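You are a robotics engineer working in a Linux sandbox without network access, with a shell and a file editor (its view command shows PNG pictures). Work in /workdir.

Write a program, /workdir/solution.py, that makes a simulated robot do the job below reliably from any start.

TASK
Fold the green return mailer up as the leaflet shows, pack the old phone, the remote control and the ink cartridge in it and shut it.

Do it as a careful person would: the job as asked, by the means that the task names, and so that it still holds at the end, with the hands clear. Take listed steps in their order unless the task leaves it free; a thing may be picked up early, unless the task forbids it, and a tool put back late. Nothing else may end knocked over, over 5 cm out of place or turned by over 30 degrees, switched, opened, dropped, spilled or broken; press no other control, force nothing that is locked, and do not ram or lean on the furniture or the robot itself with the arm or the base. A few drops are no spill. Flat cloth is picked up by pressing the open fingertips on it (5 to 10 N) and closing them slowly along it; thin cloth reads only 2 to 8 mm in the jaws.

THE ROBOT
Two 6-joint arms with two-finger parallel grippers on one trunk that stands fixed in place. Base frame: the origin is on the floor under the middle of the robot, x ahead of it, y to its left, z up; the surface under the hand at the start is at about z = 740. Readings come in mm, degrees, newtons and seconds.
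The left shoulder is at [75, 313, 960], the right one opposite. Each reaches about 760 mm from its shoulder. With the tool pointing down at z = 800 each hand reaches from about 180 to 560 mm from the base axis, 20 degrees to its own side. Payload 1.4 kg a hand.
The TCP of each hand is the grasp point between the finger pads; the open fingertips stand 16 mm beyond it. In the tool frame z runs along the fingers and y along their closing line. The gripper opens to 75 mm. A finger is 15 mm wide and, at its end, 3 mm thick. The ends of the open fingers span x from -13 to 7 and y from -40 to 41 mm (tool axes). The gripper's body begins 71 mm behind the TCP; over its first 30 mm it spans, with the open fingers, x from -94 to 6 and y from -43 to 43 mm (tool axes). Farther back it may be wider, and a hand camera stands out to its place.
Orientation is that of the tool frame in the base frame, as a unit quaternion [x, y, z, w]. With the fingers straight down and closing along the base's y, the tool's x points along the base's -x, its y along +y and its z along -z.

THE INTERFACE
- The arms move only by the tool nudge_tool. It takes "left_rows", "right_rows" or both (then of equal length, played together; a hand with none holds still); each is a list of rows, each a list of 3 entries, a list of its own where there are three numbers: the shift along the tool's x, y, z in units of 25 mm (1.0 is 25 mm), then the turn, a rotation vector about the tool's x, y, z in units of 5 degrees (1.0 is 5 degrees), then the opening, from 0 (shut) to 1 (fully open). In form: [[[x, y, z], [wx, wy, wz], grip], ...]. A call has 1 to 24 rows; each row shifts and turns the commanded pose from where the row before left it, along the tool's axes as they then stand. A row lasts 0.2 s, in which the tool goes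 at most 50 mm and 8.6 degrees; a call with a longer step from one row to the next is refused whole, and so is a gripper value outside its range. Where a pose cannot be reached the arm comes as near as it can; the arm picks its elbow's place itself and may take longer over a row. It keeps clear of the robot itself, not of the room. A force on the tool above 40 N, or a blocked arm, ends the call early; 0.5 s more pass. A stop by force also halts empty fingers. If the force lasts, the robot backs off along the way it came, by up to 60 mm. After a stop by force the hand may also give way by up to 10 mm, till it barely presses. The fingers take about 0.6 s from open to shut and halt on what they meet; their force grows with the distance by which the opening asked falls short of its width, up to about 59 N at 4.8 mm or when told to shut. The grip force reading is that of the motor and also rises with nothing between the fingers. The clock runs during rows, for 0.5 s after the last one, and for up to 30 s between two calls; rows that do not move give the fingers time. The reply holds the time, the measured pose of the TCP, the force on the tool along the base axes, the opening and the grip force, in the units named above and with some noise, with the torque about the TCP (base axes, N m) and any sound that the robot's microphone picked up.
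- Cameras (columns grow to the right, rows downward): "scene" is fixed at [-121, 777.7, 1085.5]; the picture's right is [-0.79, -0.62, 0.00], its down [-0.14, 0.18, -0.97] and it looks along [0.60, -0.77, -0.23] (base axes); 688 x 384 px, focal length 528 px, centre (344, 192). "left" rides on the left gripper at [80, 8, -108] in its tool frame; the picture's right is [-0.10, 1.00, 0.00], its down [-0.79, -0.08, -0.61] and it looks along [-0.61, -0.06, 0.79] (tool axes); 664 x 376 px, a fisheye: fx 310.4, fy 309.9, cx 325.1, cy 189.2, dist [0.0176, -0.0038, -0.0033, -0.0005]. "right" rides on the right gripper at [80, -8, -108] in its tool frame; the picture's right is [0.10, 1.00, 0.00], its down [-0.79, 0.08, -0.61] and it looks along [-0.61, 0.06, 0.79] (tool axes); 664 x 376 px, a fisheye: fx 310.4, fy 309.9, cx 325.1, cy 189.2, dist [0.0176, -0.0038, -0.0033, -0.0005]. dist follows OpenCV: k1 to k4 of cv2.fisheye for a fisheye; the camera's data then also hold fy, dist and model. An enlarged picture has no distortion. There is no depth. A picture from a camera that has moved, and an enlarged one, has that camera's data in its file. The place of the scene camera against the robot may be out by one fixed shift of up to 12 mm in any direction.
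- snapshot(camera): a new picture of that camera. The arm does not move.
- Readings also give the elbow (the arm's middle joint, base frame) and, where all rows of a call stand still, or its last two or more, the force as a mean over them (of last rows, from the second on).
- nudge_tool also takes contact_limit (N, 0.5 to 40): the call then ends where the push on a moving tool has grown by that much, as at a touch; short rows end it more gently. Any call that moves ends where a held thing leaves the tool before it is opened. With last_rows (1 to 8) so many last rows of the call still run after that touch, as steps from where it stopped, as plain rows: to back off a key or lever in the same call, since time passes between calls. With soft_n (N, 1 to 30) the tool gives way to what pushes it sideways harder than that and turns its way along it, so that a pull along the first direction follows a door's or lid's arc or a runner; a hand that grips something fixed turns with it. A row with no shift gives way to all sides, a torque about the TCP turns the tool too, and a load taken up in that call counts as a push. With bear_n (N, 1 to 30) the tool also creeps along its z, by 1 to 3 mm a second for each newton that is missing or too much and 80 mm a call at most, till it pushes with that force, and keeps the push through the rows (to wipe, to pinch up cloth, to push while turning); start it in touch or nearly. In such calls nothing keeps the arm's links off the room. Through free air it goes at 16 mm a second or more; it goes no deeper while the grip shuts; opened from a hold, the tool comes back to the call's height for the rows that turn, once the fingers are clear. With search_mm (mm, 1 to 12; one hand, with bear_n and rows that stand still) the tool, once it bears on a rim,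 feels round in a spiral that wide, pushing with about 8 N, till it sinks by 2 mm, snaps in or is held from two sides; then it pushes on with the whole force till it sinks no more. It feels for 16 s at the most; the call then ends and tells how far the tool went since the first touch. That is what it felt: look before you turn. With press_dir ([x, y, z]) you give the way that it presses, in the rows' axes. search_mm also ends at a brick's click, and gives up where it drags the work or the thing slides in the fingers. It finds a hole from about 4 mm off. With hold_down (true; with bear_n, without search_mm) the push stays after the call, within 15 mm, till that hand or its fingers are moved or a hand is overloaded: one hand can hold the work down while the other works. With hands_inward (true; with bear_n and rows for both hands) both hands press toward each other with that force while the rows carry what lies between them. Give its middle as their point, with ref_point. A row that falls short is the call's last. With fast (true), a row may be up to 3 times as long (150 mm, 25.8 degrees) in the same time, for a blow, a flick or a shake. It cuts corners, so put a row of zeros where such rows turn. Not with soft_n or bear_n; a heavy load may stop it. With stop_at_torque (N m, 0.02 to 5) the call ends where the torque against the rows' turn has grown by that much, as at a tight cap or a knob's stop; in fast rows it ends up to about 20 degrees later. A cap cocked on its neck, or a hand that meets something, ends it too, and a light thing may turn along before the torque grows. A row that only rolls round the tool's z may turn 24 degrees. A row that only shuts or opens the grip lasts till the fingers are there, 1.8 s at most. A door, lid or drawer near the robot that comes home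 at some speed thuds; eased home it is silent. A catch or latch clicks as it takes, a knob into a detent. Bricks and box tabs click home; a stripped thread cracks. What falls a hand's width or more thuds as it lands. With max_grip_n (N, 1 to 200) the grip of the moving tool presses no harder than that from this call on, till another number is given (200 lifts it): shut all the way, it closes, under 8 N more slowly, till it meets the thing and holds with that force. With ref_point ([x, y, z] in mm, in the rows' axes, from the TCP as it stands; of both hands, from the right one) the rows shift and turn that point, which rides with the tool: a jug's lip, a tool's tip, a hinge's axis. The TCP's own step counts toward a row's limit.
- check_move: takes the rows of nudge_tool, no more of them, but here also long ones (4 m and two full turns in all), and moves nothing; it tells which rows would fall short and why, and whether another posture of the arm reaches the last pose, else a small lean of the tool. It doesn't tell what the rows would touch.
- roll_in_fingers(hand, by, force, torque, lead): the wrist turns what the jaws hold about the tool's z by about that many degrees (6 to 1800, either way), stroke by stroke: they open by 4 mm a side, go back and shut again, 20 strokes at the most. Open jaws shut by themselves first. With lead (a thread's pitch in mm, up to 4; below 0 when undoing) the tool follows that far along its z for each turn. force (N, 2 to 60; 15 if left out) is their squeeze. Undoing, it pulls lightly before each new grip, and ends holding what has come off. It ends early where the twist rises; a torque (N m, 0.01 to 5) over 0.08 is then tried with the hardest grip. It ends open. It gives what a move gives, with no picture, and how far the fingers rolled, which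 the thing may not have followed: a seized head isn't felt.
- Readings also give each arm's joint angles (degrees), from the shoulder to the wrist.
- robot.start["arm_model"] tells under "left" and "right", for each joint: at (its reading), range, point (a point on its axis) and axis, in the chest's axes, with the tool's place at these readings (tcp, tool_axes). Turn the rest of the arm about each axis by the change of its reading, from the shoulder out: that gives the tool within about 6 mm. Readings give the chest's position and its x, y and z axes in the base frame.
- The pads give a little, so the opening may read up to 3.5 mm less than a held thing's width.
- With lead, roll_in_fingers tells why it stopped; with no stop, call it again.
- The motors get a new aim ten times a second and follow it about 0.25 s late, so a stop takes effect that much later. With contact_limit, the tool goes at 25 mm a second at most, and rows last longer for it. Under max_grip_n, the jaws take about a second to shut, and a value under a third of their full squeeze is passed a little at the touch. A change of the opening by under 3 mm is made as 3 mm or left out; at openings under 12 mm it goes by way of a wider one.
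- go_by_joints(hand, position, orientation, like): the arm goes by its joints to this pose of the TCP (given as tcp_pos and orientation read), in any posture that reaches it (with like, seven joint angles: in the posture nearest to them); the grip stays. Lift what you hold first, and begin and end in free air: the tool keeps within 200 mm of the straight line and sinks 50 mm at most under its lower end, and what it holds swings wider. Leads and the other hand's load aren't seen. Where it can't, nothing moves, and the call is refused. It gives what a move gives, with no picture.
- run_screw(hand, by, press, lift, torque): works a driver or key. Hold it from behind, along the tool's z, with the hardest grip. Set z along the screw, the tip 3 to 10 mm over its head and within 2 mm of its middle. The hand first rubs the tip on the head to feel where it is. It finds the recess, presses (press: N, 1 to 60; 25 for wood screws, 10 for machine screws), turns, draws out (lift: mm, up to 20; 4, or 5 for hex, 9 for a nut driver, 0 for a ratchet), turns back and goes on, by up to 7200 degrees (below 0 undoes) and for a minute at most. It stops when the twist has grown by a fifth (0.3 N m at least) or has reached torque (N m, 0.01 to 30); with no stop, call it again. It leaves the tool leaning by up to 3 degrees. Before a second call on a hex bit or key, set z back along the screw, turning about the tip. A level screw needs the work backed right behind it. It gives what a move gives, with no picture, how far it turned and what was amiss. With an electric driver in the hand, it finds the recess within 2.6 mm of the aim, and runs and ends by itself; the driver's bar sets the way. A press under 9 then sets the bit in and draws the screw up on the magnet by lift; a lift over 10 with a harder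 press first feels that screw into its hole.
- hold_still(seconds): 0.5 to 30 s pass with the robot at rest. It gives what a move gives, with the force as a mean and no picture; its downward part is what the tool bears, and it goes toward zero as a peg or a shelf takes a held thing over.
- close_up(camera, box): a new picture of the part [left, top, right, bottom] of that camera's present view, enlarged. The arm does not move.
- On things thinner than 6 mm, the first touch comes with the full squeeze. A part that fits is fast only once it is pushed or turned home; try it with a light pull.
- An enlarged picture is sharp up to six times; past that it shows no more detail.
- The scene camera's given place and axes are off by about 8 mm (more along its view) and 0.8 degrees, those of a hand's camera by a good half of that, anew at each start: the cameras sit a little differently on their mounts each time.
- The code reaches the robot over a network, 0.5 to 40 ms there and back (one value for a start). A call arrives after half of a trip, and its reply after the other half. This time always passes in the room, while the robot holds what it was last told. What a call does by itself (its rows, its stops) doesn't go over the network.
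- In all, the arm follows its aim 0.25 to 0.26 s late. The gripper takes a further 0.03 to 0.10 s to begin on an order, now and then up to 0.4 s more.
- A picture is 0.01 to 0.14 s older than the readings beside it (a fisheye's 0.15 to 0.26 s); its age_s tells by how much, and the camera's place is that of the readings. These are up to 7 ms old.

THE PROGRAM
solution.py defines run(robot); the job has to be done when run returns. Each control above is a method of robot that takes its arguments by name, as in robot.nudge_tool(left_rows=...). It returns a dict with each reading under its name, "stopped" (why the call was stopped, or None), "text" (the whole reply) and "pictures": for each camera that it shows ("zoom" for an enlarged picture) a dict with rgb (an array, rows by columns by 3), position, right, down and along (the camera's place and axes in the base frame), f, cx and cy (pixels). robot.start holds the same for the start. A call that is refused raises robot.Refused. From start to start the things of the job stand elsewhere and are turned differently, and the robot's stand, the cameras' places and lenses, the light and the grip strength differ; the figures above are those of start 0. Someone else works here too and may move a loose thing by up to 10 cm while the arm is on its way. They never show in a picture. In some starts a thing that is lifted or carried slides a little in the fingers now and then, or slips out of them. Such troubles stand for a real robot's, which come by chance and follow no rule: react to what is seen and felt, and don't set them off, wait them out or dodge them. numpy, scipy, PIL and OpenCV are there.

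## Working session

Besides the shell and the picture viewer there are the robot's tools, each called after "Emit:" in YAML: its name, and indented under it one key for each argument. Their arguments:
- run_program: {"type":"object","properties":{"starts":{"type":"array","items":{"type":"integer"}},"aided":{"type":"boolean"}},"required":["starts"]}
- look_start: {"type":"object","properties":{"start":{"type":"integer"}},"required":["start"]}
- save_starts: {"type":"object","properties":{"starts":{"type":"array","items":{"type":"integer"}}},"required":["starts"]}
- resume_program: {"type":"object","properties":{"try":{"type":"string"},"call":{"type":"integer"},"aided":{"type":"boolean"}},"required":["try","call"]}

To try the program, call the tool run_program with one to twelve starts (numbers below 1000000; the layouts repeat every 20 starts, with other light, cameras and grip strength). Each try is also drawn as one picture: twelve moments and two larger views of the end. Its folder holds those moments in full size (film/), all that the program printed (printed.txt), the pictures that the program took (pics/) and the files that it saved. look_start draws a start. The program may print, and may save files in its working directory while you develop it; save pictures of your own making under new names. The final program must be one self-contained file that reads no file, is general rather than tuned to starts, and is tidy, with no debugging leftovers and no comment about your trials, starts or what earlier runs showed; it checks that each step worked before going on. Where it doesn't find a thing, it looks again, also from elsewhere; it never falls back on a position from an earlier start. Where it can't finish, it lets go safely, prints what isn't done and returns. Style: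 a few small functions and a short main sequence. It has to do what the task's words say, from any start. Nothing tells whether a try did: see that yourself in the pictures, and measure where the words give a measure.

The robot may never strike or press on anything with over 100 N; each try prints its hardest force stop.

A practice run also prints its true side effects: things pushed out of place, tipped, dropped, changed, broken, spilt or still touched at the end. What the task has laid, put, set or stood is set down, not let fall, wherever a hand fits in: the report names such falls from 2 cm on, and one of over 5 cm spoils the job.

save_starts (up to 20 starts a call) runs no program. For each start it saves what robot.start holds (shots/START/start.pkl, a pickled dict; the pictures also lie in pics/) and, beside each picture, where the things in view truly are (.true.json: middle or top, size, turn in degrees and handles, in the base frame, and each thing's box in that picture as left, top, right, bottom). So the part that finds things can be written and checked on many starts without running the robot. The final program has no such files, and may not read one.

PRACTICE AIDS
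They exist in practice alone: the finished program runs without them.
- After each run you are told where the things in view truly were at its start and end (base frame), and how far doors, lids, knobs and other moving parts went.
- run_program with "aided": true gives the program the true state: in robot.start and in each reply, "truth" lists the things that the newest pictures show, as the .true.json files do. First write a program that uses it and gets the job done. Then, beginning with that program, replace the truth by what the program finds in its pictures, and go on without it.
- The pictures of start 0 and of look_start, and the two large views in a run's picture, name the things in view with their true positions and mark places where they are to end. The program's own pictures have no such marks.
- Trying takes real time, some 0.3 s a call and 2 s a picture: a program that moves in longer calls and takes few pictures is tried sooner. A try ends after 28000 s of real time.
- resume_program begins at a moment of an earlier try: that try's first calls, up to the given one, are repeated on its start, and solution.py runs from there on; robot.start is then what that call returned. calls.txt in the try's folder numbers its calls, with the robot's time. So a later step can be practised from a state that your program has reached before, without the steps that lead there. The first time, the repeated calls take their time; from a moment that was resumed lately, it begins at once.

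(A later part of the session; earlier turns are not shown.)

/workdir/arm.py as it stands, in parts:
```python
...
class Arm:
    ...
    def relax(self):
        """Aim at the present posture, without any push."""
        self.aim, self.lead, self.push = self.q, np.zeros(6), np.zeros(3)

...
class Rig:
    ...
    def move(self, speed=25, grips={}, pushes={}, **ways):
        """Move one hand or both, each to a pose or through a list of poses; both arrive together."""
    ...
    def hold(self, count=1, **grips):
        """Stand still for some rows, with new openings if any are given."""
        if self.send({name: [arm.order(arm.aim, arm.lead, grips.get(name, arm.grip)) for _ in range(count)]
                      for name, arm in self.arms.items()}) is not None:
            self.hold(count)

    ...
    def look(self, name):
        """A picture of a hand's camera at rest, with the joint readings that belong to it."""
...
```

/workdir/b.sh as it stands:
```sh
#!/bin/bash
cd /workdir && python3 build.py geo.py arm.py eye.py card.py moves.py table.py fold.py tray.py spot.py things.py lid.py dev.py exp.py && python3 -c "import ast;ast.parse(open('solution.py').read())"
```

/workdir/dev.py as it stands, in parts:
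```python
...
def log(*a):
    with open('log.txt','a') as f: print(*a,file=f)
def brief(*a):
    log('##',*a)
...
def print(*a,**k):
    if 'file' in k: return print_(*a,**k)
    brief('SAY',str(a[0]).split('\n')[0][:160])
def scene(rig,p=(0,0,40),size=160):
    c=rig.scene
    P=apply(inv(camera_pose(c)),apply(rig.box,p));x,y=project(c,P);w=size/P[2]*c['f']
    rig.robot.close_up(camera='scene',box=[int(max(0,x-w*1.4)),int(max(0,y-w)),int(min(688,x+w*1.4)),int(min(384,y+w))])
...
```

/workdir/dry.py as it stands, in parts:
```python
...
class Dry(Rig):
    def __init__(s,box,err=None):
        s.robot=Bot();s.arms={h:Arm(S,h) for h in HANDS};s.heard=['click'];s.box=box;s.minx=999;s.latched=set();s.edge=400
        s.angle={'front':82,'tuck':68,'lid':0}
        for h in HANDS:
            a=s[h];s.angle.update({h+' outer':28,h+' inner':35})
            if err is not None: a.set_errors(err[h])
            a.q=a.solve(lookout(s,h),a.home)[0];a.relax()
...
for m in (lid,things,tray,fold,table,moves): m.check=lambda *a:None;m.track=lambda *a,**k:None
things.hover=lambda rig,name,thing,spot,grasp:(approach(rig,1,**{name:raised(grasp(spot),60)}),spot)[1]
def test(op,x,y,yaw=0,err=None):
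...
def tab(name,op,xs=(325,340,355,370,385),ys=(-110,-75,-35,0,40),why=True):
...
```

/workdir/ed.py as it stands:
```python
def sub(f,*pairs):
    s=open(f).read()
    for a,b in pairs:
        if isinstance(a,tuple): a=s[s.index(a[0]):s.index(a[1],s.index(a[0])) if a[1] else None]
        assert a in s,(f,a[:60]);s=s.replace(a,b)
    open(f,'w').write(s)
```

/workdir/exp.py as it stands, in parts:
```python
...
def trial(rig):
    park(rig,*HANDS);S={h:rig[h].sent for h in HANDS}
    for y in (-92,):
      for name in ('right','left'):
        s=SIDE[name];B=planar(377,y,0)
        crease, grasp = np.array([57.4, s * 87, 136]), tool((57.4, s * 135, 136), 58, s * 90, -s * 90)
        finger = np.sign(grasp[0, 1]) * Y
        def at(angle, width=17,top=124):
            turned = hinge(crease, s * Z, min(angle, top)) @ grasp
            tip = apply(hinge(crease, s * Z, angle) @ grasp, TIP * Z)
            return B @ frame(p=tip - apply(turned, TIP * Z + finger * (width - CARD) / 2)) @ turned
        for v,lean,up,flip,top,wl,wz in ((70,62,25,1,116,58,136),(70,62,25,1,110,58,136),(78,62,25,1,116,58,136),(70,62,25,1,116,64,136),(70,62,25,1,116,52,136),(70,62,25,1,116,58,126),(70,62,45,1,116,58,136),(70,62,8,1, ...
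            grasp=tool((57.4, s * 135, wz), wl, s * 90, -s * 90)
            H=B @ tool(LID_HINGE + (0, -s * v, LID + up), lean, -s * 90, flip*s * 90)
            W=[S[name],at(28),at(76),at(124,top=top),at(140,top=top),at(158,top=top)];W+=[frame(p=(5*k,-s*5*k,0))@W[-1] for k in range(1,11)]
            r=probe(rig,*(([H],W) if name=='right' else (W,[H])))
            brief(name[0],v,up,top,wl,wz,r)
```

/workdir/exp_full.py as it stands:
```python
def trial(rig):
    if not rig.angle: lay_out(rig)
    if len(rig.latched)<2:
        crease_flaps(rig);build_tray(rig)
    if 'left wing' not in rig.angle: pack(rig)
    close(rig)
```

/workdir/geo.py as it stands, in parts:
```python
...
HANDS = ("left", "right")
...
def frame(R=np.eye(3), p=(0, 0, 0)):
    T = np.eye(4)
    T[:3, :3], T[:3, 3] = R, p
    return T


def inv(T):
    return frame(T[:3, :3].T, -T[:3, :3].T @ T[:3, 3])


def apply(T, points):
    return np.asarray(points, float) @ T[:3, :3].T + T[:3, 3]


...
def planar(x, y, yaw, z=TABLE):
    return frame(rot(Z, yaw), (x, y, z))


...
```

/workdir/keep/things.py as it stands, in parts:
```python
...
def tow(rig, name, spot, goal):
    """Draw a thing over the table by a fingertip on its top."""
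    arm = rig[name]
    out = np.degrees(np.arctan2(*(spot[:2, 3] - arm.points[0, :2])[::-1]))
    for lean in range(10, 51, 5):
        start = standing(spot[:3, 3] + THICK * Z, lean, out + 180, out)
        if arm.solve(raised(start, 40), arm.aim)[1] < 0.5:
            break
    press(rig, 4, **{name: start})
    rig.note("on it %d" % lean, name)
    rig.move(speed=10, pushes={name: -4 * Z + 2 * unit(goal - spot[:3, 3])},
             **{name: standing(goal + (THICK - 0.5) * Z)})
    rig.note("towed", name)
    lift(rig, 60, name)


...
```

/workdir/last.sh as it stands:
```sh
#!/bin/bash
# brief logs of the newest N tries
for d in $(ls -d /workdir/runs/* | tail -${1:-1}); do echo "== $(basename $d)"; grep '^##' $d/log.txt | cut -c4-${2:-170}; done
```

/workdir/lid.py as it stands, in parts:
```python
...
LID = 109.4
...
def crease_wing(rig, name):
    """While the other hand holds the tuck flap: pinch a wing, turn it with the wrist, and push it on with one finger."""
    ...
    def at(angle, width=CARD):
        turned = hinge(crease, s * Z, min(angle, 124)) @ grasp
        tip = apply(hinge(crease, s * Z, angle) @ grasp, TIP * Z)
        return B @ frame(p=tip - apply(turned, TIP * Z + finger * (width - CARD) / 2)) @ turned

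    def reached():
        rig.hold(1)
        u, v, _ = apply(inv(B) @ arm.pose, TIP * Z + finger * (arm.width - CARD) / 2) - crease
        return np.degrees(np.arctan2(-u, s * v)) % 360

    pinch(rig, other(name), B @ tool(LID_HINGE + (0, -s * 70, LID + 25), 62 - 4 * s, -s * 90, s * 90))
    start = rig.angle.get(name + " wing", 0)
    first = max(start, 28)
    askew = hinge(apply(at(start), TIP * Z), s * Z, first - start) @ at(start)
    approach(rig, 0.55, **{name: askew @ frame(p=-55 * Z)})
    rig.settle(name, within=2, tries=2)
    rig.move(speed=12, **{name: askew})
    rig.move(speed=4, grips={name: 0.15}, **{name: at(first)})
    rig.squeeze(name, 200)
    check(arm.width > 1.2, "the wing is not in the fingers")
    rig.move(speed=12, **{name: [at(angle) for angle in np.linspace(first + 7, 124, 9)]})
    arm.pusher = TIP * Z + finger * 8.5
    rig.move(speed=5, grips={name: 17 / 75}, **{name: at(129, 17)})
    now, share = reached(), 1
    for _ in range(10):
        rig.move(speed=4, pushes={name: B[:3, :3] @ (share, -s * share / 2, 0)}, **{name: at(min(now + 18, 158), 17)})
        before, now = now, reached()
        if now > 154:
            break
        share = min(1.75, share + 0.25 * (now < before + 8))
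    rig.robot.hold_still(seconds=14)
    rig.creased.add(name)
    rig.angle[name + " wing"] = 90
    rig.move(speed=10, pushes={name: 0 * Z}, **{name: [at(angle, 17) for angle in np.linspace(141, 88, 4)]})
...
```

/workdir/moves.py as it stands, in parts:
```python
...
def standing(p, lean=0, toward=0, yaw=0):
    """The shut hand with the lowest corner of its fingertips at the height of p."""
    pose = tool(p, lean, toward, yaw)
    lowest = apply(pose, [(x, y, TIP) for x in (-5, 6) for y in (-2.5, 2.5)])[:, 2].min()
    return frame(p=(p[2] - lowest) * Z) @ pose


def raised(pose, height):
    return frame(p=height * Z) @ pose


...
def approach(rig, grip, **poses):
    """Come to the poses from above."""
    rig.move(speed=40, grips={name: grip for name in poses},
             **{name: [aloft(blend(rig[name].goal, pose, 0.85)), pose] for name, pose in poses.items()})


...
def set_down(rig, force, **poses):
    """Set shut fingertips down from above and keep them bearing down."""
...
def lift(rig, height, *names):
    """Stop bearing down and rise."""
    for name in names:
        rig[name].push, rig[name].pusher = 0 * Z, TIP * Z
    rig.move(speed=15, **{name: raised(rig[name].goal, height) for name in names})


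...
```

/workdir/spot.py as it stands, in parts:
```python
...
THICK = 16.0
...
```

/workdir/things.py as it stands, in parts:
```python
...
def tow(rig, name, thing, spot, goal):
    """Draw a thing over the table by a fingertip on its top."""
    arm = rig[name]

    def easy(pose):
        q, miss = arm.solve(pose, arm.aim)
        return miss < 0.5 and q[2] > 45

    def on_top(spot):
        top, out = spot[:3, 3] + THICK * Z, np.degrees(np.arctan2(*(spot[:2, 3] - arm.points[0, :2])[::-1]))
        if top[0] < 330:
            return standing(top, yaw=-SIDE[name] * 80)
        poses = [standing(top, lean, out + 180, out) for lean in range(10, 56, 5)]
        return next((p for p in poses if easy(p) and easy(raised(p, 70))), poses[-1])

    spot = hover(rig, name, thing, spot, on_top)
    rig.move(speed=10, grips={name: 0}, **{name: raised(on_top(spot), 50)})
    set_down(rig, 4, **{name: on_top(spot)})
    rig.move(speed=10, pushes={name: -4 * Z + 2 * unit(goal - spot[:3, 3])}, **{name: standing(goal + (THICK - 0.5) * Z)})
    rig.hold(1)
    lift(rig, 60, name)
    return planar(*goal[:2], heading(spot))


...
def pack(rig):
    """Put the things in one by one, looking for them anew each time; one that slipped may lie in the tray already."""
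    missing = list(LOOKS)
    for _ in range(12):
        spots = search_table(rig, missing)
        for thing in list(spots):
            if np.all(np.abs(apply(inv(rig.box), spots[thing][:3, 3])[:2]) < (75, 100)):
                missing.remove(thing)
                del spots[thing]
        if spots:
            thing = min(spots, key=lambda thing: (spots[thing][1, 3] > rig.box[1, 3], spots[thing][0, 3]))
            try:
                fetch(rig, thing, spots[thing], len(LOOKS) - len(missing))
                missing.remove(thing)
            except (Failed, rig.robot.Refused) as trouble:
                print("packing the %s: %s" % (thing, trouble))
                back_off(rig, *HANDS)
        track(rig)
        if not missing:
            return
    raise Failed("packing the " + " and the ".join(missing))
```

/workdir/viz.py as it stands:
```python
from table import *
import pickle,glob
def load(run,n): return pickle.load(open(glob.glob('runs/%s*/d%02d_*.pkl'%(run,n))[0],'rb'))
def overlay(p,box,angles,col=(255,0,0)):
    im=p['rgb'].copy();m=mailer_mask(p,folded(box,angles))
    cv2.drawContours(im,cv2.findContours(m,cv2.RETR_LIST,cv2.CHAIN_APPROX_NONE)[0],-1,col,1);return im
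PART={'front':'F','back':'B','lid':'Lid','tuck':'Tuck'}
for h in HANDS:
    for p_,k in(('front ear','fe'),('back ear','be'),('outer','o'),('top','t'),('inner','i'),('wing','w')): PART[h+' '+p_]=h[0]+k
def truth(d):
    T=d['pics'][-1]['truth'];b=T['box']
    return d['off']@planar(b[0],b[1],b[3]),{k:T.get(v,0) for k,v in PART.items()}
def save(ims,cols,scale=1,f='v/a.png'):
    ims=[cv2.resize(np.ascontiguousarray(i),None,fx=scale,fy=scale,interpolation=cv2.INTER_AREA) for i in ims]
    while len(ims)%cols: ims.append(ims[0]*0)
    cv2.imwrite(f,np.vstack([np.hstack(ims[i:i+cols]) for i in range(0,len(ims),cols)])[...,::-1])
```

```bash
cd /workdir && python3 - <<'E'
from ed import sub
sub('lid.py',("s * 135, 136), 58, s * 90","s * 135, 136), 62, s * 90"),("min(angle, 124)","min(angle, 113)"),("np.linspace(first + 7, 124, 9)","np.linspace(first + 7, 113, 8)"),
("at(129, 17)","at(120, 17)"),("(0, -s * 70, LID + 25), 62 - 4 * s,","(0, -s * 70, LID + 35), 60,"),("for _ in range(10):\n        rig.move(speed=4, pushes={name: B","for _ in range(12):\n        rig.move(speed=4, pushes={name: B"))
sub('things.py',("q[2] > 45","q[2] > 38"),("range(10, 56, 5)","range(10, 51, 5)"),
("""    set_down(rig, 4, **{name: on_top(spot)})
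    rig.move(speed=10, pushes={name: -4 * Z""","""    force = np.interp(spot[0, 3], (600, 740), (4, 5.5))
    set_down(rig, force, **{name: on_top(spot)})
    rig.move(speed=10, pushes={name: -force * Z"""))
E
cp exp_full.py exp.py; ./b.sh; ./ck.sh 087_start136; ./ck.sh 087_start133;  ./ck.sh 087_start132; cat > t15.py <<'E'
from t14 import *
for n in HANDS: tab(n,lambda r:crease_wing(r,n),xs=(355,366,385),ys=(-100,-85,-25))
E
python3 t15.py
```

```text
s1_35.0:42 t2_63.4:81 t3_83.3:114 s4_143.4:179 t5_229.8:251 t6_294.0:321 t7_357.2:389 t8_410.8:430 t9_461.9:469 t10_528.6:547 t11_597.5:627 t14_727.4:759 t17_814.1:845 t19_892.2:927 t20_929.0:971 t21_986.8:1038 t22_1056.3:1115 t23_1078.7:1147 t24_1138.5:1199 t25_1184.0:1252 t26_1205.3:1282 t27_1248.5:1330 t28_1267.8:1356 t29_1311.7:1406 t30_1329.7:1430 t31_1374.8:1482 
s1_34.2:42 t2_60.1:79 s3_125.3:148 t4_155.8:195 t5_178.1:228 t6_271.0:306 t7_330.5:368 t8_392.8:434 t9_444.7:473 t10_496.9:514 t11_562.1:590 t12_629.6:668 t15_760.3:802 t18_848.1:893 t20_928.3:977 t22_1009.3:1063 t25_1063.0:1120 t28_1115.1:1175 t31_1167.8:1230 t34_1221.5:1285 t37_1275.7:1340 t39_1316.0:1387 t42_1370.5:1444 t45_1424.1:1499 t48_1476.2:1554 t51_1529.1:1609 
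s1_35.0:42 t2_62.1:79 t3_84.7:116 t4_110.7:155 t5_134.8:194 s6_192.7:259 t7_243.9:325 t8_295.8:391 t9_345.4:453 t10_393.6:513 Traceback (most recent call last):
  File "/workdir/t15.py", line 2, in <module>
    for n in HANDS: tab(n,lambda r:crease_wing(r,n),xs=(355,366,385),ys=(-100,-85,-25))
                    ~~~^^^^^^^^^^^^^^^^^^^^^^^^^^^^^^^^^^^^^^^^^^^^^^^^^^^^^^^^^^^^^^^^
  File "/workdir/dry.py", line 34, in tab
    R=[[test(op,x,y) for x in xs] for y in ys]
        ~~~~^^^^^^^^
  File "/workdir/dry.py", line 29, in test
    try: op(r);park(r,*HANDS)
         ~~^^^
  File "/workdir/t15.py", line 2, in <lambda>
    for n in HANDS: tab(n,lambda r:crease_wing(r,n),xs=(355,366,385),ys=(-100,-85,-25))
                                   ~~~~~~~~~~~^^^^^
  File "/workdir/lid.py", line 57, in crease_wing
    rig.creased.add(name)
    ^^^^^^^^^^^
AttributeError: 'Dry' object has no attribute 'creased'
```

```bash
cd /workdir && sed -i 's/s.latched=set();/s.latched=set();s.creased=set();/' dry.py && sed -i 's/^things.hover=/lid.make_room=lambda r:None\nthings.hover=/' dry.py && python3 t15.py
```

```text
left       XXX | pp. | pp.
      [ 355. -100.] the right hand cannot reach [ 412. -236.  997.] [('crease_wing', 36), ('pinch', 59), ('approach', 32)]
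right      ppp | ppp | ppp
```

Emit:
resume_program:
  try: "087_start136"
  call: 1147
  aided: true

```text
start 136: the program ran to its end; ended at 1115 s after 25 calls; force stops 0; side effects: none; picture: runs/090_start136/film.png
truly, at the start (base frame, mm): green return mailer middle [374.0, -157.0, 741.0], turned -74.0 degrees; old phone middle [514.0, -398.0, 748.0], turned 128.0 degrees; green return mailer inside top [378.0, -155.0, 743.0], turned -74.0 degrees; remote control middle [582.0, 76.0, 748.0], turned 66.0 degrees; ink cartridge middle [478.0, 102.0, 748.0], turned -3.0 degrees; green return mailer front wall middle [285.0, -181.0, 741.0], turned to -0.0 degrees (shut 90.0, open 0.0); bottle cap middle [578.0, 497.0, 734.0], turned -4.0 degrees; bottle cap middle [578.0, 372.0, 734.0], turned -94.0 degrees; green return mailer left front ear middle [254.0, -65.0, 741.0], turned to -0.0 degrees (shut 90.0, open 0.0); green return mailer right front ear middle [318.0, -297.0, 741.0], turned to -0.0 degrees (shut 90.0, open 0.0); green return mailer left outer wall middle [338.0, -27.0, 741.0], turned to -0.0 degrees (shut 90.0, open 0.0); green return mailer right outer wall middle [411.0, -287.0, 741.0], turned to -0.0 degrees (shut 90.0, open 0.0); microfibre cloth middle [704.0, 489.0, 951.0], its own corners [[538.0, 659.0, 951.0], [536.0, 335.0, 952.0], [859.0, 327.0, 951.0], [861.0, 650.0, 953.0]], 100% lying open; green return mailer back wall middle [464.0, -132.0, 741.0], turned to -0.0 degrees (shut 90.0, open 0.0); green return mailer left wall top middle [328.0, 12.0, 741.0], turned to 0.0 degrees (shut 90.0, open 0.0); green return mailer right wall top middle [421.0, -325.0, 741.0], turned to 0.0 degrees (shut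 90.0, open 0.0)
truly, at the end (base frame, mm): green return mailer middle [360.0, -92.0, 741.0], turned -92.0 degrees; old phone middle [374.0, -103.0, 751.0], turned 179.0 degrees; green return mailer inside top [364.0, -92.0, 743.0], turned -92.0 degrees; remote control middle [375.0, -98.0, 783.0], turned -3.0 degrees; ink cartridge middle [373.0, -95.0, 767.0], turned -1.0 degrees; green return mailer left lid wing middle [419.0, 20.0, 869.0], turned to 0.5 degrees (shut 90.0, open 0.0); green return mailer right lid wing middle [413.0, -208.0, 869.0], turned to -1.2 degrees (shut 90.0, open 0.0); green return mailer left wall top middle [362.0, 3.0, 815.0], turned to 90.2 degrees (shut 90.0, open 0.0); green return mailer right wall top middle [357.0, -188.0, 815.0], turned to 87.4 degrees (shut 90.0, open 0.0); green return mailer tuck flap middle [416.0, -94.0, 957.0], turned to 0.0 degrees (shut 90.0, open 0.0); green return mailer left outer wall middle [362.0, 6.0, 778.0], turned to 89.6 degrees (shut 90.0, open 0.0); green return mailer right outer wall middle [357.0, -191.0, 778.0], turned to 89.6 degrees (shut 90.0, open 0.0); green return mailer left inner wall middle [362.0, -1.0, 779.0], turned to 89.2 degrees (shut 90.0, open 0.0); green return mailer right inner wall middle [357.0, -184.0, 779.0], turned to 92.0 degrees (shut 90.0, open 0.0); green return mailer lid middle [416.0, -94.0, 869.0], turned to 0.1 degrees (shut 90.0, open 0.0); green return mailer front wall middle [303.0, -91.0, 778.0], turned to 90.0 degrees (shut 90.0, open 0.0)
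truly, parts that move: green return mailer front wall turns from 90 (shut) to 0 (open) degrees: -0 at the start, -0 to 138.2 on the way, 90 at the end; green return mailer left front ear turns from 90 (shut) to 0 (open) degrees: -0 at the start, -6.4 to 150.7 on the way, 89.5 at the end; green return mailer right front ear turns from 90 (shut) to 0 (open) degrees: -0 at the start, -6.4 to 150.2 on the way, 89.5 at the end; green return mailer left outer wall turns from 90 (shut) to 0 (open) degrees: -0 at the start, -0.1 to 90.4 on the way, 89.6 at the end; green return mailer right outer wall turns from 90 (shut) to 0 (open) degrees: -0 at the start, -0.1 to 90.4 on the way, 89.6 at the end; green return mailer back wall turns from 90 (shut) to 0 (open) degrees: -0 at the start, -0.1 to 91.1 on the way, 90.1 at the end; green return mailer left wall top turns from 90 (shut) to 0 (open) degrees: 0 at the start, -0.6 to 91.4 on the way, 90.2 at the end; green return mailer right wall top turns from 90 (shut) to 0 (open) degrees: 0 at the start, -0.6 to 89.5 on the way, 87.4 at the end
```

Emit:
resume_program:
  try: "087_start133"
  call: 1063
  aided: true

```text
start 133: the program ran to its end; ended at 2001 s after 890 calls; force stops 5, the hardest at 40 N; side effects: none; picture: runs/091_start133/film.png
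truly, at the start (base frame, mm): green return mailer middle [357.0, -55.0, 741.0], turned -72.0 degrees; old phone middle [597.0, -285.0, 748.0], turned -162.0 degrees; green return mailer inside top [361.0, -54.0, 743.0], turned -72.0 degrees; remote control middle [613.0, 179.0, 748.0], turned 102.0 degrees; ink cartridge middle [744.0, 264.0, 748.0], turned 149.0 degrees; green return mailer left wall top middle [302.0, 111.0, 741.0], turned to 0.0 degrees (shut 90.0, open 0.0); green return mailer left inner wall middle [290.0, 148.0, 741.0], turned to 0.0 degrees (shut 90.0, open 0.0); green return mailer left outer wall middle [315.0, 73.0, 741.0], turned to -0.0 degrees (shut 90.0, open 0.0); green return mailer left back ear middle [406.0, 88.0, 741.0], turned to 0.0 degrees (shut 90.0, open 0.0); green return mailer front wall middle [269.0, -85.0, 741.0], turned to -0.0 degrees (shut 90.0, open 0.0); green return mailer left front ear middle [232.0, 30.0, 741.0], turned to -0.0 degrees (shut 90.0, open 0.0); green return mailer right front ear middle [308.0, -198.0, 741.0], turned to -0.0 degrees (shut 90.0, open 0.0); green return mailer right outer wall middle [400.0, -183.0, 741.0], turned to -0.0 degrees (shut 90.0, open 0.0); green return mailer right wall top middle [412.0, -221.0, 741.0], turned to 0.0 degrees (shut 90.0, open 0.0); green return mailer back wall middle [446.0, -26.0, 741.0], turned to -0.0 degrees (shut 90.0, open 0.0); green return mailer left lid wing middle [496.0, 111.0, 741.0], turned to 0.0 degrees (shut 90.0, open 0.0)
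truly, at the end (base frame, mm): green return mailer middle [367.0, -4.0, 741.0], turned -87.0 degrees; old phone middle [382.0, -12.0, 751.0], turned -176.0 degrees; green return mailer inside top [371.0, -4.0, 743.0], turned -87.0 degrees; remote control middle [384.0, -9.0, 767.0], turned 3.0 degrees; ink cartridge middle [748.0, 258.0, 748.0], turned 160.0 degrees; green return mailer left lid wing middle [419.0, 113.0, 869.0], turned to -0.1 degrees (shut 90.0, open 0.0); green return mailer right lid wing middle [431.0, -115.0, 869.0], turned to -1.2 degrees (shut 90.0, open 0.0); green return mailer left wall top middle [362.0, 91.0, 815.0], turned to 88.7 degrees (shut 90.0, open 0.0); green return mailer right wall top middle [371.0, -99.0, 815.0], turned to 89.6 degrees (shut 90.0, open 0.0); green return mailer left outer wall middle [362.0, 95.0, 778.0], turned to 89.6 degrees (shut 90.0, open 0.0); green return mailer right front ear middle [339.0, -100.0, 777.0], turned to 89.5 degrees (shut 90.0, open 0.0); green return mailer right outer wall middle [371.0, -102.0, 778.0], turned to 89.6 degrees (shut 90.0, open 0.0); green return mailer left inner wall middle [362.0, 87.0, 779.0], turned to 90.7 degrees (shut 90.0, open 0.0); green return mailer right inner wall middle [371.0, -95.0, 779.0], turned to 89.8 degrees (shut 90.0, open 0.0); green return mailer tuck flap middle [426.0, -1.0, 957.0], turned to 0.0 degrees (shut 90.0, open 0.0); green return mailer lid middle [425.0, -1.0, 869.0], turned to -0.0 degrees (shut 90.0, open 0.0)
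truly, parts that move: green return mailer left wall top turns from 90 (shut) to 0 (open) degrees: 0 at the start, -0.6 to 89.8 on the way, 88.7 at the end; green return mailer left inner wall turns from 90 (shut) to 0 (open) degrees: 0 at the start, -0.1 to 138.6 on the way, 90.7 at the end; green return mailer left outer wall turns from 90 (shut) to 0 (open) degrees: -0 at the start, -0.1 to 90.4 on the way, 89.6 at the end; green return mailer left back ear turns from 90 (shut) to 0 (open) degrees: 0 at the start, 0 to 152.1 on the way, 89.5 at the end; green return mailer front wall turns from 90 (shut) to 0 (open) degrees: -0 at the start, -0 to 137.5 on the way, 89.1 at the end; green return mailer left front ear turns from 90 (shut) to 0 (open) degrees: -0 at the start, -5.1 to 150.4 on the way, 89.5 at the end; green return mailer right front ear turns from 90 (shut) to 0 (open) degrees: -0 at the start, -5.1 to 150.3 on the way, 89.5 at the end; green return mailer right outer wall turns from 90 (shut) to 0 (open) degrees: -0 at the start, -0.2 to 90.4 on the way, 89.6 at the end
```

Emit:
resume_program:
  try: "087_start132"
  call: 259
  aided: true

```text
start 132: the program ran to its end; ended at 1465 s after 1345 calls; force stops 0; side effects: none; picture: runs/092_start132/film.png
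truly, at the start (base frame, mm): green return mailer middle [249.0, 7.0, 741.0], turned -91.0 degrees; old phone middle [491.0, -282.0, 748.0], turned 36.0 degrees; green return mailer inside top [253.0, 7.0, 743.0], turned -91.0 degrees; remote control middle [571.0, 182.0, 748.0], turned -111.0 degrees; ink cartridge middle [495.0, 278.0, 748.0], turned 58.0 degrees; green return mailer right back ear middle [338.0, -114.0, 741.0], turned to 0.0 degrees (shut 90.0, open 0.0); green return mailer right outer wall middle [246.0, -128.0, 741.0], turned to -0.0 degrees (shut 90.0, open 0.0); green return mailer back wall middle [342.0, 6.0, 741.0], turned to -0.0 degrees (shut 90.0, open 0.0); green return mailer right wall top middle [245.0, -167.0, 741.0], turned to 0.0 degrees (shut 90.0, open 0.0); green return mailer right lid wing middle [430.0, -110.0, 741.0], turned to 0.0 degrees (shut 90.0, open 0.0); green return mailer right inner wall middle [245.0, -207.0, 741.0], turned to 0.0 degrees (shut 90.0, open 0.0); green return mailer lid middle [433.0, 4.0, 741.0], turned to -0.0 degrees (shut 90.0, open 0.0); green return mailer right front ear middle [155.0, -111.0, 741.0], turned to -0.0 degrees (shut 90.0, open 0.0); green return mailer front wall middle [156.0, 9.0, 741.0], turned to -0.0 degrees (shut 90.0, open 0.0); green return mailer left back ear middle [342.0, 126.0, 741.0], turned to 0.0 degrees (shut 90.0, open 0.0); green return mailer tuck flap middle [521.0, 3.0, 741.0], turned to -0.0 degrees (shut 90.0, open 0.0)
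truly, at the end (base frame, mm): green return mailer left wall top middle [352.0, 62.0, 815.0], turned to 88.5 degrees (shut 90.0, open 0.0); green return mailer right wall top middle [358.0, -128.0, 815.0], turned to 88.8 degrees (shut 90.0, open 0.0); green return mailer left outer wall middle [352.0, 66.0, 778.0], turned to 89.6 degrees (shut 90.0, open 0.0); green return mailer right outer wall middle [358.0, -131.0, 778.0], turned to 89.6 degrees (shut 90.0, open 0.0); green return mailer left inner wall middle [352.0, 59.0, 779.0], turned to 90.9 degrees (shut 90.0, open 0.0); green return mailer right inner wall middle [358.0, -124.0, 779.0], turned to 90.7 degrees (shut 90.0, open 0.0); green return mailer lid middle [355.0, -33.0, 812.0], turned to 91.4 degrees (shut 90.0, open 0.0); green return mailer front wall middle [298.0, -34.0, 778.0], turned to 89.3 degrees (shut 90.0, open 0.0); green return mailer back wall middle [411.0, -31.0, 778.0], turned to 91.0 degrees (shut 90.0, open 0.0); bottle cap middle [528.0, 472.0, 734.0], turned -94.0 degrees
truly, parts that move: green return mailer right back ear turns from 90 (shut) to 0 (open) degrees: 0 at the start, -0.1 to 156.4 on the way, 89.5 at the end; green return mailer right outer wall turns from 90 (shut) to 0 (open) degrees: -0 at the start, -0.1 to 90.4 on the way, 89.6 at the end; green return mailer back wall turns from 90 (shut) to 0 (open) degrees: -0 at the start, -0.1 to 91.1 on the way, 91 at the end; green return mailer right wall top turns from 90 (shut) to 0 (open) degrees: 0 at the start, -0.5 to 91.1 on the way, 88.8 at the end; green return mailer right lid wing turns from 90 (shut) to 0 (open) degrees: 0 at the start, 0 to 156.8 on the way, 93.6 at the end; green return mailer right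 inner wall turns from 90 (shut) to 0 (open) degrees: 0 at the start, -0.1 to 135.9 on the way, 90.7 at the end; green return mailer lid turns from 90 (shut) to 0 (open) degrees: -0 at the start, -23.5 to 91.4 on the way, 91.4 at the end; green return mailer right front ear turns from 90 (shut) to 0 (open) degrees: -0 at the start, -7.6 to 150.2 on the way, 89.5 at the end
```

```bash
cd /workdir && ./last.sh 3 400 | grep -a "^==\|END\|FAILED\|SAY\|Error\|^!\|close" | sed "s/[':,{}]//g" | cut -c1-190
```

```text
== 090_start136
FAILED the left hand cannot reach [ 330.   32. 1006.] [(pack 1479) (search_table 1362) (move 328)]
== 091_start133
! tow<fetch [stopped in row 5 (left hand) the force on the tool passed its limit at 40 N (the readings]
SAY packing the ink cartridge a move was cut short stopped in row 5 (left hand) the force on the tool passed its limit at 40 N (the readings are from after the s
SAY packing the ink cartridge the ink cartridge is not where it was seen
SAY packing the ink cartridge the ink cartridge is not where it was seen
! tow<fetch [stopped in row 5 (left hand) the force on the tool passed its limit at 40 N (the readings]
SAY packing the ink cartridge a move was cut short stopped in row 5 (left hand) the force on the tool passed its limit at 40 N (the readings are from after the s
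SAY packing the ink cartridge the ink cartridge is not where it was seen
SAY packing the ink cartridge the ink cartridge is not where it was seen
SAY packing the ink cartridge the ink cartridge is not where it was seen
SAY packing the ink cartridge the ink cartridge is not where it was seen
SAY packing the ink cartridge the ink cartridge is not where it was seen
SAY packing the ink cartridge the ink cartridge is not where it was seen
! tow<fetch [stopped in row 5 (left hand) the force on the tool passed its limit at 40 N (the readings]
SAY packing the ink cartridge a move was cut short stopped in row 5 (left hand) the force on the tool passed its limit at 40 N (the readings are from after the s
! tow<fetch [stopped in row 5 (left hand) the force on the tool passed its limit at 40 N (the readings]
SAY packing the ink cartridge a move was cut short stopped in row 5 (left hand) the force on the tool passed its limit at 40 N (the readings are from after the s
FAILED packing the old phone and the remote control and the ink cartridge [(pack 1495)]
== 092_start132
! squeeze<prise [right hand out of reach approached as far as the arm can row 3 (row 3 the arm would mee]
SAY folding the front wall a move was cut short ["row 3 (row 3 the arm would meet the robots body; short by 3.0 mm and 0.0 degrees)"]
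1270 close [377 -30 2] e3.00.41.0 q0.92 lw=85/93 lbe=84/90
1353 close [370 -34 0] e1.9-0.80.0 q0.92 rw=90/94 lw=83/93 lbe=84/90
1410 close [370 -30 0] e3.00.21.0 q0.92 Lid=-0/-1 Tuck=62/66 rw=87/94 lw=81/92 lbe=84/90
1460 close [358 -32 2] e2.0-2.20.0 q0.91 Lid=91/91 Tuck=88/88 rw=87/94 lw=81/92 lbe=84/90
1463 close [357 -29 2] e1.50.80.0 q0.92 lw=81/92 rw=87/94 Tuck=88/88 lbe=84/90
END rbe 90 ro 90 B 91 rt 89 rw 94 ri 91 Lid 91 rfe 90 F 89 lbe 90 Tuck 88 lo 90 li 91 lt 88 lw 92 lfe 90
```

```bash
cd /workdir && grep -a "tow" runs/091_start133/log.txt | grep -av "hold<" | head -22 | cut -c1-140; grep -a "stopped in row" runs/091_start133/printed.txt runs/091_start133/calls.txt | head -2 | cut -c1-400; ls runs/091_start133/pics | sed -n '1,12p' | tr '\n' ' '; ls runs/091_start133/film
```

```text
1062 hover<tow L[372 255 83] o[-2 2 -7] w75.1 R[-64 -246 220] o[0 1 0] w74.4 
1065 tow<fetch L[385 253 63] o[-3 3 -8] w38.9 
1067 set_down<tow L[385 252 23] o[-3 2 -4] w0.0 
1071 set_down<tow L[388 253 19] o[0 2 -1] w0.0 
1072 set_down<tow L[388 253 17] o[0 3 -3] w0.0 
1073 set_down<tow L[388 252 16] o[0 2 -4] w0.0 
1075 tow<fetch L[350 253 3] o[0 0 0] w0.0 
## ! tow<fetch ['stopped in row 5 (left hand): the force on the tool passed its limit at 40 N (the readings']
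1140 hover<tow L[370 255 81] o[-3 1 -9] w75.1 R[-63 -247 219] o[0 0 -1] w74.4 
1143 tow<fetch L[386 253 63] o[-3 2 -7] w45.1 
1144 set_down<tow L[385 253 22] o[-4 2 -5] w0.0 
1148 set_down<tow L[390 253 20] o[0 2 -1] w0.0 
1149 set_down<tow L[389 253 17] o[0 2 -3] w0.0 
1151 set_down<tow L[389 252 16] o[0 2 -4] w0.0 
1160 tow<fetch L[-58 252 8] o[-20 4 -8] w0.0 
1161 tow<fetch L[-59 251 8] o[-20 4 -7] w0.0 R[-63 -247 220] o[0 0 0] w74.4 
1162 lift<tow L[-34 245 75] o[4 -2 -1] w0.0 
1229 hover<tow L[371 253 82] o[-2 1 -8] w74.7 R[-64 -246 220] o[0 1 0] w74.4 
1232 tow<fetch L[386 251 65] o[-2 2 -5] w32.9 
1234 set_down<tow L[384 251 21] o[-3 2 -5] w0.0 
1238 set_down<tow L[386 250 18] o[-1 0 -2] w0.0 
1239 set_down<tow L[386 249 17] o[-1 0 -3] w0.0 
1124_left.json 1124_left.png 1125_right.json 1125_right.png 1129_left.json 1129_left.png 1130_right.json 1130_right.png 1134_left.json 1134_left.png 1135_right.json 1135_right.png 00_0s.png
01_47s.png
02_94s.png
03_180s.png
04_306s.png
05_484s.png
06_701s.png
07_865s.png
08_1064s.png
09_1386s.png
10_1710s.png
11_2001s.png
```

```bash
cd /workdir && cat > exp.py <<'E'
def trial(rig):
    name='left';thing='ink cartridge';arm=rig[name]
    spot=planar(744,265,239);top=spot[:3,3]+THICK*Z;out=np.degrees(np.arctan2(*(spot[:2,3]-arm.points[0,:2])[::-1]))
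    P=standing(top,50,out+180,out)
    approach(rig,1,left=raised(P,70));rig.hold(2);rig.look(name)
    rig.move(speed=10,grips={name:0},left=raised(P,50))
    set_down(rig,5.5,left=P);rig.hold(2);rig.look(name);scene(rig,apply(inv(rig.box),top),110)
    for k in range(1,7):
        rig.move(speed=3,pushes={name:-5.5*Z-2*X},left=frame(p=-6*k*X)@raised(P,-0.5));log('  F',arm.force,arm.q-arm.aim,arm.lead)
    rig.look(name)
    lift(rig,60,name)
E
./b.sh
```

```text
(no output)
```

Emit:
resume_program:
  try: "087_start133"
  call: 1063
  aided: true

```text
start 133: the program ran to its end; ended at 1033 s after 37 calls; force stops 0; side effects: none; picture: runs/093_start133/film.png
truly, at the start (base frame, mm): green return mailer middle [357.0, -55.0, 741.0], turned -72.0 degrees; old phone middle [597.0, -285.0, 748.0], turned -162.0 degrees; green return mailer inside top [361.0, -54.0, 743.0], turned -72.0 degrees; remote control middle [613.0, 179.0, 748.0], turned 102.0 degrees; ink cartridge middle [744.0, 264.0, 748.0], turned 149.0 degrees; green return mailer left wall top middle [302.0, 111.0, 741.0], turned to 0.0 degrees (shut 90.0, open 0.0); green return mailer left inner wall middle [290.0, 148.0, 741.0], turned to 0.0 degrees (shut 90.0, open 0.0); green return mailer left outer wall middle [315.0, 73.0, 741.0], turned to -0.0 degrees (shut 90.0, open 0.0); green return mailer left back ear middle [406.0, 88.0, 741.0], turned to 0.0 degrees (shut 90.0, open 0.0); green return mailer front wall middle [269.0, -85.0, 741.0], turned to -0.0 degrees (shut 90.0, open 0.0); green return mailer left front ear middle [232.0, 30.0, 741.0], turned to -0.0 degrees (shut 90.0, open 0.0); green return mailer right front ear middle [308.0, -198.0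, 741.0], turned to -0.0 degrees (shut 90.0, open 0.0); green return mailer right outer wall middle [400.0, -183.0, 741.0], turned to -0.0 degrees (shut 90.0, open 0.0); green return mailer right wall top middle [412.0, -221.0, 741.0], turned to 0.0 degrees (shut 90.0, open 0.0); green return mailer back wall middle [446.0, -26.0, 741.0], turned to -0.0 degrees (shut 90.0, open 0.0); green return mailer left lid wing middle [496.0, 111.0, 741.0], turned to 0.0 degrees (shut 90.0, open 0.0)
truly, at the end (base frame, mm): green return mailer middle [367.0, -4.0, 741.0], turned -87.0 degrees; old phone middle [382.0, -12.0, 751.0], turned -176.0 degrees; green return mailer inside top [371.0, -4.0, 743.0], turned -87.0 degrees; remote control middle [384.0, -9.0, 767.0], turned 3.0 degrees; ink cartridge middle [745.0, 263.0, 748.0], turned 149.0 degrees; green return mailer right lid wing middle [431.0, -115.0, 869.0], turned to -1.2 degrees (shut 90.0, open 0.0); bottle cap middle [628.0, 472.0, 734.0], turned -94.0 degrees; green return mailer right wall top middle [371.0, -99.0, 815.0], turned to 89.6 degrees (shut 90.0, open 0.0); bottle cap middle [748.0, 486.0, 723.0], turned 109.0 degrees; green return mailer right outer wall middle [371.0, -102.0, 778.0], turned to 89.6 degrees (shut 90.0, open 0.0); green return mailer right inner wall middle [371.0, -95.0, 779.0], turned to 89.8 degrees (shut 90.0, open 0.0); green return mailer tuck flap middle [426.0, -1.0, 957.0], turned to 0.0 degrees (shut 90.0, open 0.0); bottle cap middle [868.0, 482.0, 753.0], turned 147.0 degrees; green return mailer lid middle [425.0, -1.0, 869.0], turned to -0.0 degrees (shut 90.0, open 0.0); water bottle middle [628.0, 472.0, 630.0], turned -94.0 degrees; iced tea bottle middle [748.0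, 486.0, 625.0], turned 109.0 degrees
truly, parts that move: green return mailer left wall top turns from 90 (shut) to 0 (open) degrees: 0 at the start, 0 to 88.7 on the way, 88.7 at the end; green return mailer left inner wall turns from 90 (shut) to 0 (open) degrees: 0 at the start, 0 to 90.7 on the way, 90.7 at the end; green return mailer left outer wall turns from 90 (shut) to 0 (open) degrees: -0 at the start, -0 to 89.6 on the way, 89.6 at the end; green return mailer left back ear turns from 90 (shut) to 0 (open) degrees: 0 at the start, 0 to 0 on the way, 0 at the end; green return mailer front wall turns from 90 (shut) to 0 (open) degrees: -0 at the start, -0 to -0 on the way, -0 at the end; green return mailer left front ear turns from 90 (shut) to 0 (open) degrees: -0 at the start, -0 to -0 on the way, -0 at the end; green return mailer right front ear turns from 90 (shut) to 0 (open) degrees: -0 at the start, -0 to 89.5 on the way, 89.5 at the end; green return mailer right outer wall turns from 90 (shut) to 0 (open) degrees: -0 at the start, -0 to 89.6 on the way, 89.6 at the end
```

```bash
cd /workdir && d=$(ls -d runs/* | tail -1); grep -av "hold<\|settle" $d/log.txt | cut -c1-150 | tail -22; python3 - <<E
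from viz import *
fs=sorted(glob.glob('$d/pics/*.png'));print(fs[-5:])
ims=[cv2.resize(cv2.imread(f)[...,::-1],(664,376)) for f in fs[-4:]]
save(ims,2,0.9)
E
```

```text
1012 approach L[380 252 77] o[-6 1 -13] w75.1 
1013  L[383 253 80] o[-4 2 -11] w75.1 R[-64 -249 219] o[0 0 -1] w74.4 
1016  L[383 253 60] o[-4 2 -11] w15.2 
1017 set_down L[384 253 21] o[-3 2 -5] w0.0 
1021 set_down L[390 252 26] o[3 1 6] w0.0 
1022 set_down L[388 252 18] o[1 1 -2] w0.0 
1023 set_down L[387 252 16] o[0 0 -4] w0.0 
1024  L[387 251 16] o[0 0 -4] w0.0 R[-64 -250 219] o[0 -1 -1] w74.4 
1025  L[377 252 17] o[-3 1 -2] w0.0 
  F [8.4 0.2 3.4] [ 0.  -0.2  0.4  0.7  0.2 -0.1] [ 0.4 -1.7  0.8 -1.   0.7 -0.3]
1027  L[370 253 18] o[-5 1 -2] w0.0 
  F [10.1  1.3  3.9] [ 0.  -0.4  0.6  1.2  0.2 -0.2] [ 0.4 -1.7  0.8 -1.   0.7 -0.2]
1028  L[353 254 2] o[-15 2 -17] w0.0 
  F [ 9.3 -0.8  3.2] [ 0.   0.3  0.9  3.   0.3 -0.2] [ 0.4 -1.7  0.8 -1.   0.7 -0. ]
1029  L[352 255 2] o[-10 2 -17] w0.0 
  F [11.4  0.1 -0.8] [-0.   0.8  0.9  0.8  0.2 -0.2] [ 0.4 -1.7  0.8 -1.   0.7  0.2]
1030  L[347 255 3] o[-9 2 -17] w0.0 
  F [11.5  0.4 -0.2] [-0.   1.   0.7  0.8  0.2 -0.1] [ 0.4 -1.7  0.8 -1.   0.7  0.3]
1031  L[341 255 3] o[-9 2 -17] w0.0 
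  F [10.5  0.6  0.1] [-0.   0.9  0.9  0.4  0.2  0.1] [ 0.4 -1.6  0.8 -1.   0.7  0.5]
1033 lift L[352 254 80] o[1 1 -1] w0.0 
## END {'lt': 89, 'li': 91, 'lo': 90, 'lbe': 90, 'F': 89, 'lfe': 90, 'rfe': 90, 'ro': 90, 'rt': 90, 'B': 89, 'lw': 0, 'ri': 90, 'rbe': 90, 'Lid': 0, '
['runs/093_start133/pics/1124_left.png', 'runs/093_start133/pics/1141_left.png', 'runs/093_start133/pics/1142_zoom.png', 'runs/093_start133/pics/1155_left.png']
```

View /workdir/v/a.png

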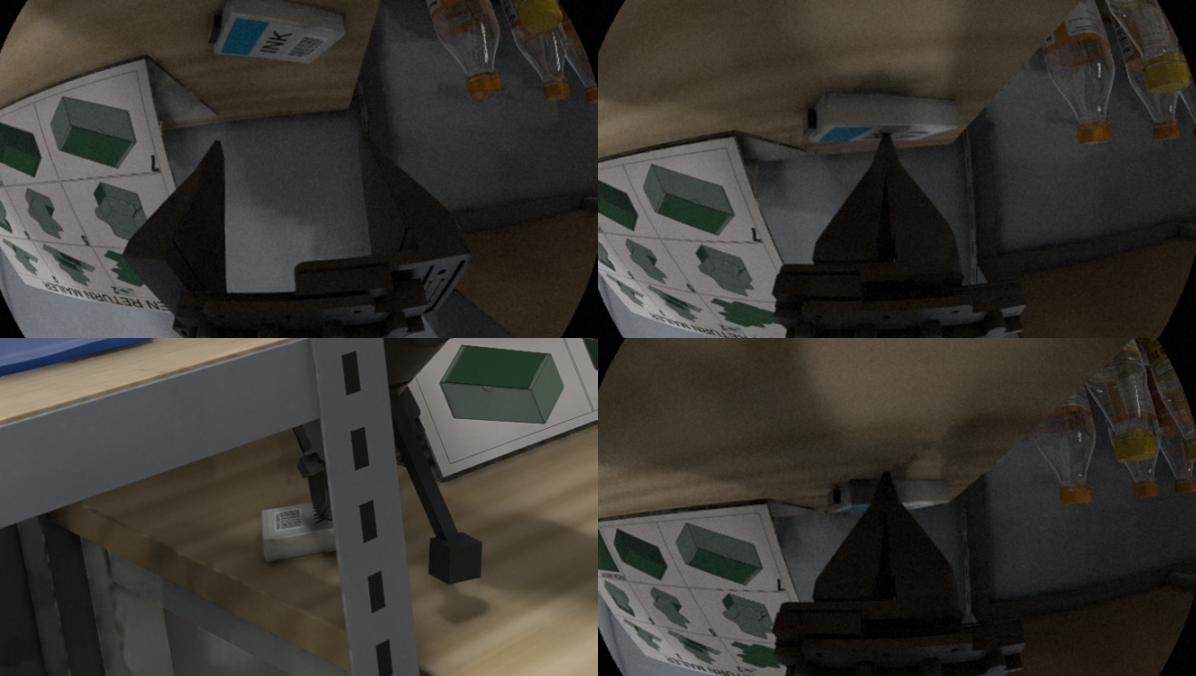

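```bash
cd /workdir && cat > exp.py <<'E'
def trial(rig):
    name='left';thing='ink cartridge';arm=rig[name]
    top=np.array([744,265,756.]);out=-3
    for lean,yaw,near in ((52,90,0),(50,45,0),(47,0,6),(44,0,12),(40,0,18),(35,0,20)):
        P=standing(top-near*X,lean,out+180,out+yaw)
        try:
            approach(rig,0,left=raised(P,40))
            set_down(rig,5,left=P);rig.hold(2);rig.look(name);a=rig.truth['cart']
            rig.move(speed=3,pushes={name:-5*Z-2*X},left=frame(p=-10*X)@raised(P,-0.5));rig.hold(2);rig.look(name)
            b=rig.truth['cart'];brief(lean,yaw,near,arm.q[2].round(),a,b);top[:2]+=np.subtract(b,a)[:2]
            lift(rig,40,name)
        except Failed as e: brief(lean,yaw,e);arm.relax();lift(rig,40,name)
E
./b.sh
```

```text
(no output)
```

Emit:
resume_program:
  try: "087_start133"
  call: 1063
  aided: true

```text
start 133: the program ran to its end; ended at 1021 s after 14 calls; force stops 0; side effects: none; picture: runs/094_start133/film.png
truly, at the start (base frame, mm): green return mailer middle [357.0, -55.0, 741.0], turned -72.0 degrees; old phone middle [597.0, -285.0, 748.0], turned -162.0 degrees; green return mailer inside top [361.0, -54.0, 743.0], turned -72.0 degrees; remote control middle [613.0, 179.0, 748.0], turned 102.0 degrees; ink cartridge middle [744.0, 264.0, 748.0], turned 149.0 degrees; green return mailer left wall top middle [302.0, 111.0, 741.0], turned to 0.0 degrees (shut 90.0, open 0.0); green return mailer left inner wall middle [290.0, 148.0, 741.0], turned to 0.0 degrees (shut 90.0, open 0.0); green return mailer left outer wall middle [315.0, 73.0, 741.0], turned to -0.0 degrees (shut 90.0, open 0.0); green return mailer left back ear middle [406.0, 88.0, 741.0], turned to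 0.0 degrees (shut 90.0, open 0.0); green return mailer front wall middle [269.0, -85.0, 741.0], turned to -0.0 degrees (shut 90.0, open 0.0); green return mailer left front ear middle [232.0, 30.0, 741.0], turned to -0.0 degrees (shut 90.0, open 0.0); green return mailer right front ear middle [308.0, -198.0, 741.0], turned to -0.0 degrees (shut 90.0, open 0.0); green return mailer right outer wall middle [400.0, -183.0, 741.0], turned to -0.0 degrees (shut 90.0, open 0.0); green return mailer right wall top middle [412.0, -221.0, 741.0], turned to 0.0 degrees (shut 90.0, open 0.0); green return mailer back wall middle [446.0, -26.0, 741.0], turned to -0.0 degrees (shut 90.0, open 0.0); green return mailer left lid wing middle [496.0, 111.0, 741.0], turned to 0.0 degrees (shut 90.0, open 0.0)
truly, at the end (base frame, mm): green return mailer middle [367.0, -4.0, 741.0], turned -87.0 degrees; old phone middle [382.0, -12.0, 751.0], turned -176.0 degrees; green return mailer inside top [371.0, -4.0, 743.0], turned -87.0 degrees; remote control middle [384.0, -9.0, 767.0], turned 3.0 degrees; ink cartridge middle [744.0, 264.0, 748.0], turned 149.0 degrees; green return mailer right lid wing middle [431.0, -115.0, 869.0], turned to -1.2 degrees (shut 90.0, open 0.0); green return mailer right wall top middle [371.0, -99.0, 815.0], turned to 89.6 degrees (shut 90.0, open 0.0); green return mailer left lid wing middle [419.0, 113.0, 869.0], turned to -0.1 degrees (shut 90.0, open 0.0); green return mailer right front ear middle [339.0, -100.0, 777.0], turned to 89.5 degrees (shut 90.0, open 0.0); green return mailer right outer wall middle [371.0, -102.0, 778.0], turned to 89.6 degrees (shut 90.0, open 0.0); green return mailer right inner wall middle [371.0, -95.0, 779.0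], turned to 89.8 degrees (shut 90.0, open 0.0); green return mailer tuck flap middle [426.0, -1.0, 957.0], turned to 0.0 degrees (shut 90.0, open 0.0); green return mailer left wall top middle [362.0, 91.0, 815.0], turned to 88.7 degrees (shut 90.0, open 0.0); green return mailer lid middle [425.0, -1.0, 869.0], turned to -0.0 degrees (shut 90.0, open 0.0); green return mailer front wall middle [310.0, -7.0, 778.0], turned to 89.1 degrees (shut 90.0, open 0.0); green return mailer left outer wall middle [362.0, 95.0, 778.0], turned to 89.6 degrees (shut 90.0, open 0.0)
truly, parts that move: green return mailer left wall top turns from 90 (shut) to 0 (open) degrees: 0 at the start, 0 to 88.7 on the way, 88.7 at the end; green return mailer left inner wall turns from 90 (shut) to 0 (open) degrees: 0 at the start, 0 to 90.7 on the way, 90.7 at the end; green return mailer left outer wall turns from 90 (shut) to 0 (open) degrees: -0 at the start, -0 to 89.6 on the way, 89.6 at the end; green return mailer left back ear turns from 90 (shut) to 0 (open) degrees: 0 at the start, 0 to 0 on the way, 0 at the end; green return mailer front wall turns from 90 (shut) to 0 (open) degrees: -0 at the start, -0 to 89.1 on the way, 89.1 at the end; green return mailer left front ear turns from 90 (shut) to 0 (open) degrees: -0 at the start, -0 to -0 on the way, -0 at the end; green return mailer right front ear turns from 90 (shut) to 0 (open) degrees: -0 at the start, -0 to 89.5 on the way, 89.5 at the end; green return mailer right outer wall turns from 90 (shut) to 0 (open) degrees: -0 at the start, -0 to 89.6 on the way, 89.6 at the end
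```

```bash
cd /workdir && ./last.sh 1 130
```

```text
== 094_start133
! approach ['stopped in row 14 (left hand): the arm was blocked (forearm on something outside); the com']
52 90 a move was cut short: stopped in row 14 (left hand): the arm was blocked (forearm on something outside); the commanded po
! approach ['stopped in row 5 (left hand): the arm was blocked (forearm on something outside); the comm']
50 45 a move was cut short: stopped in row 5 (left hand): the arm was blocked (forearm on something outside); the commanded pos
! approach ['stopped in row 5 (left hand): the arm was blocked (forearm on something outside); the comm']
47 0 a move was cut short: stopped in row 5 (left hand): the arm was blocked (forearm on something outside); the commanded pose
! approach ['stopped in row 5 (left hand): the arm was blocked (forearm on something outside); the comm']
44 0 a move was cut short: stopped in row 5 (left hand): the arm was blocked (forearm on something outside); the commanded pose
FAILED the left hand cannot reach [ 446.  276. 1068.] [('lift', 720), ('move', 328), ('play', 301)]
```

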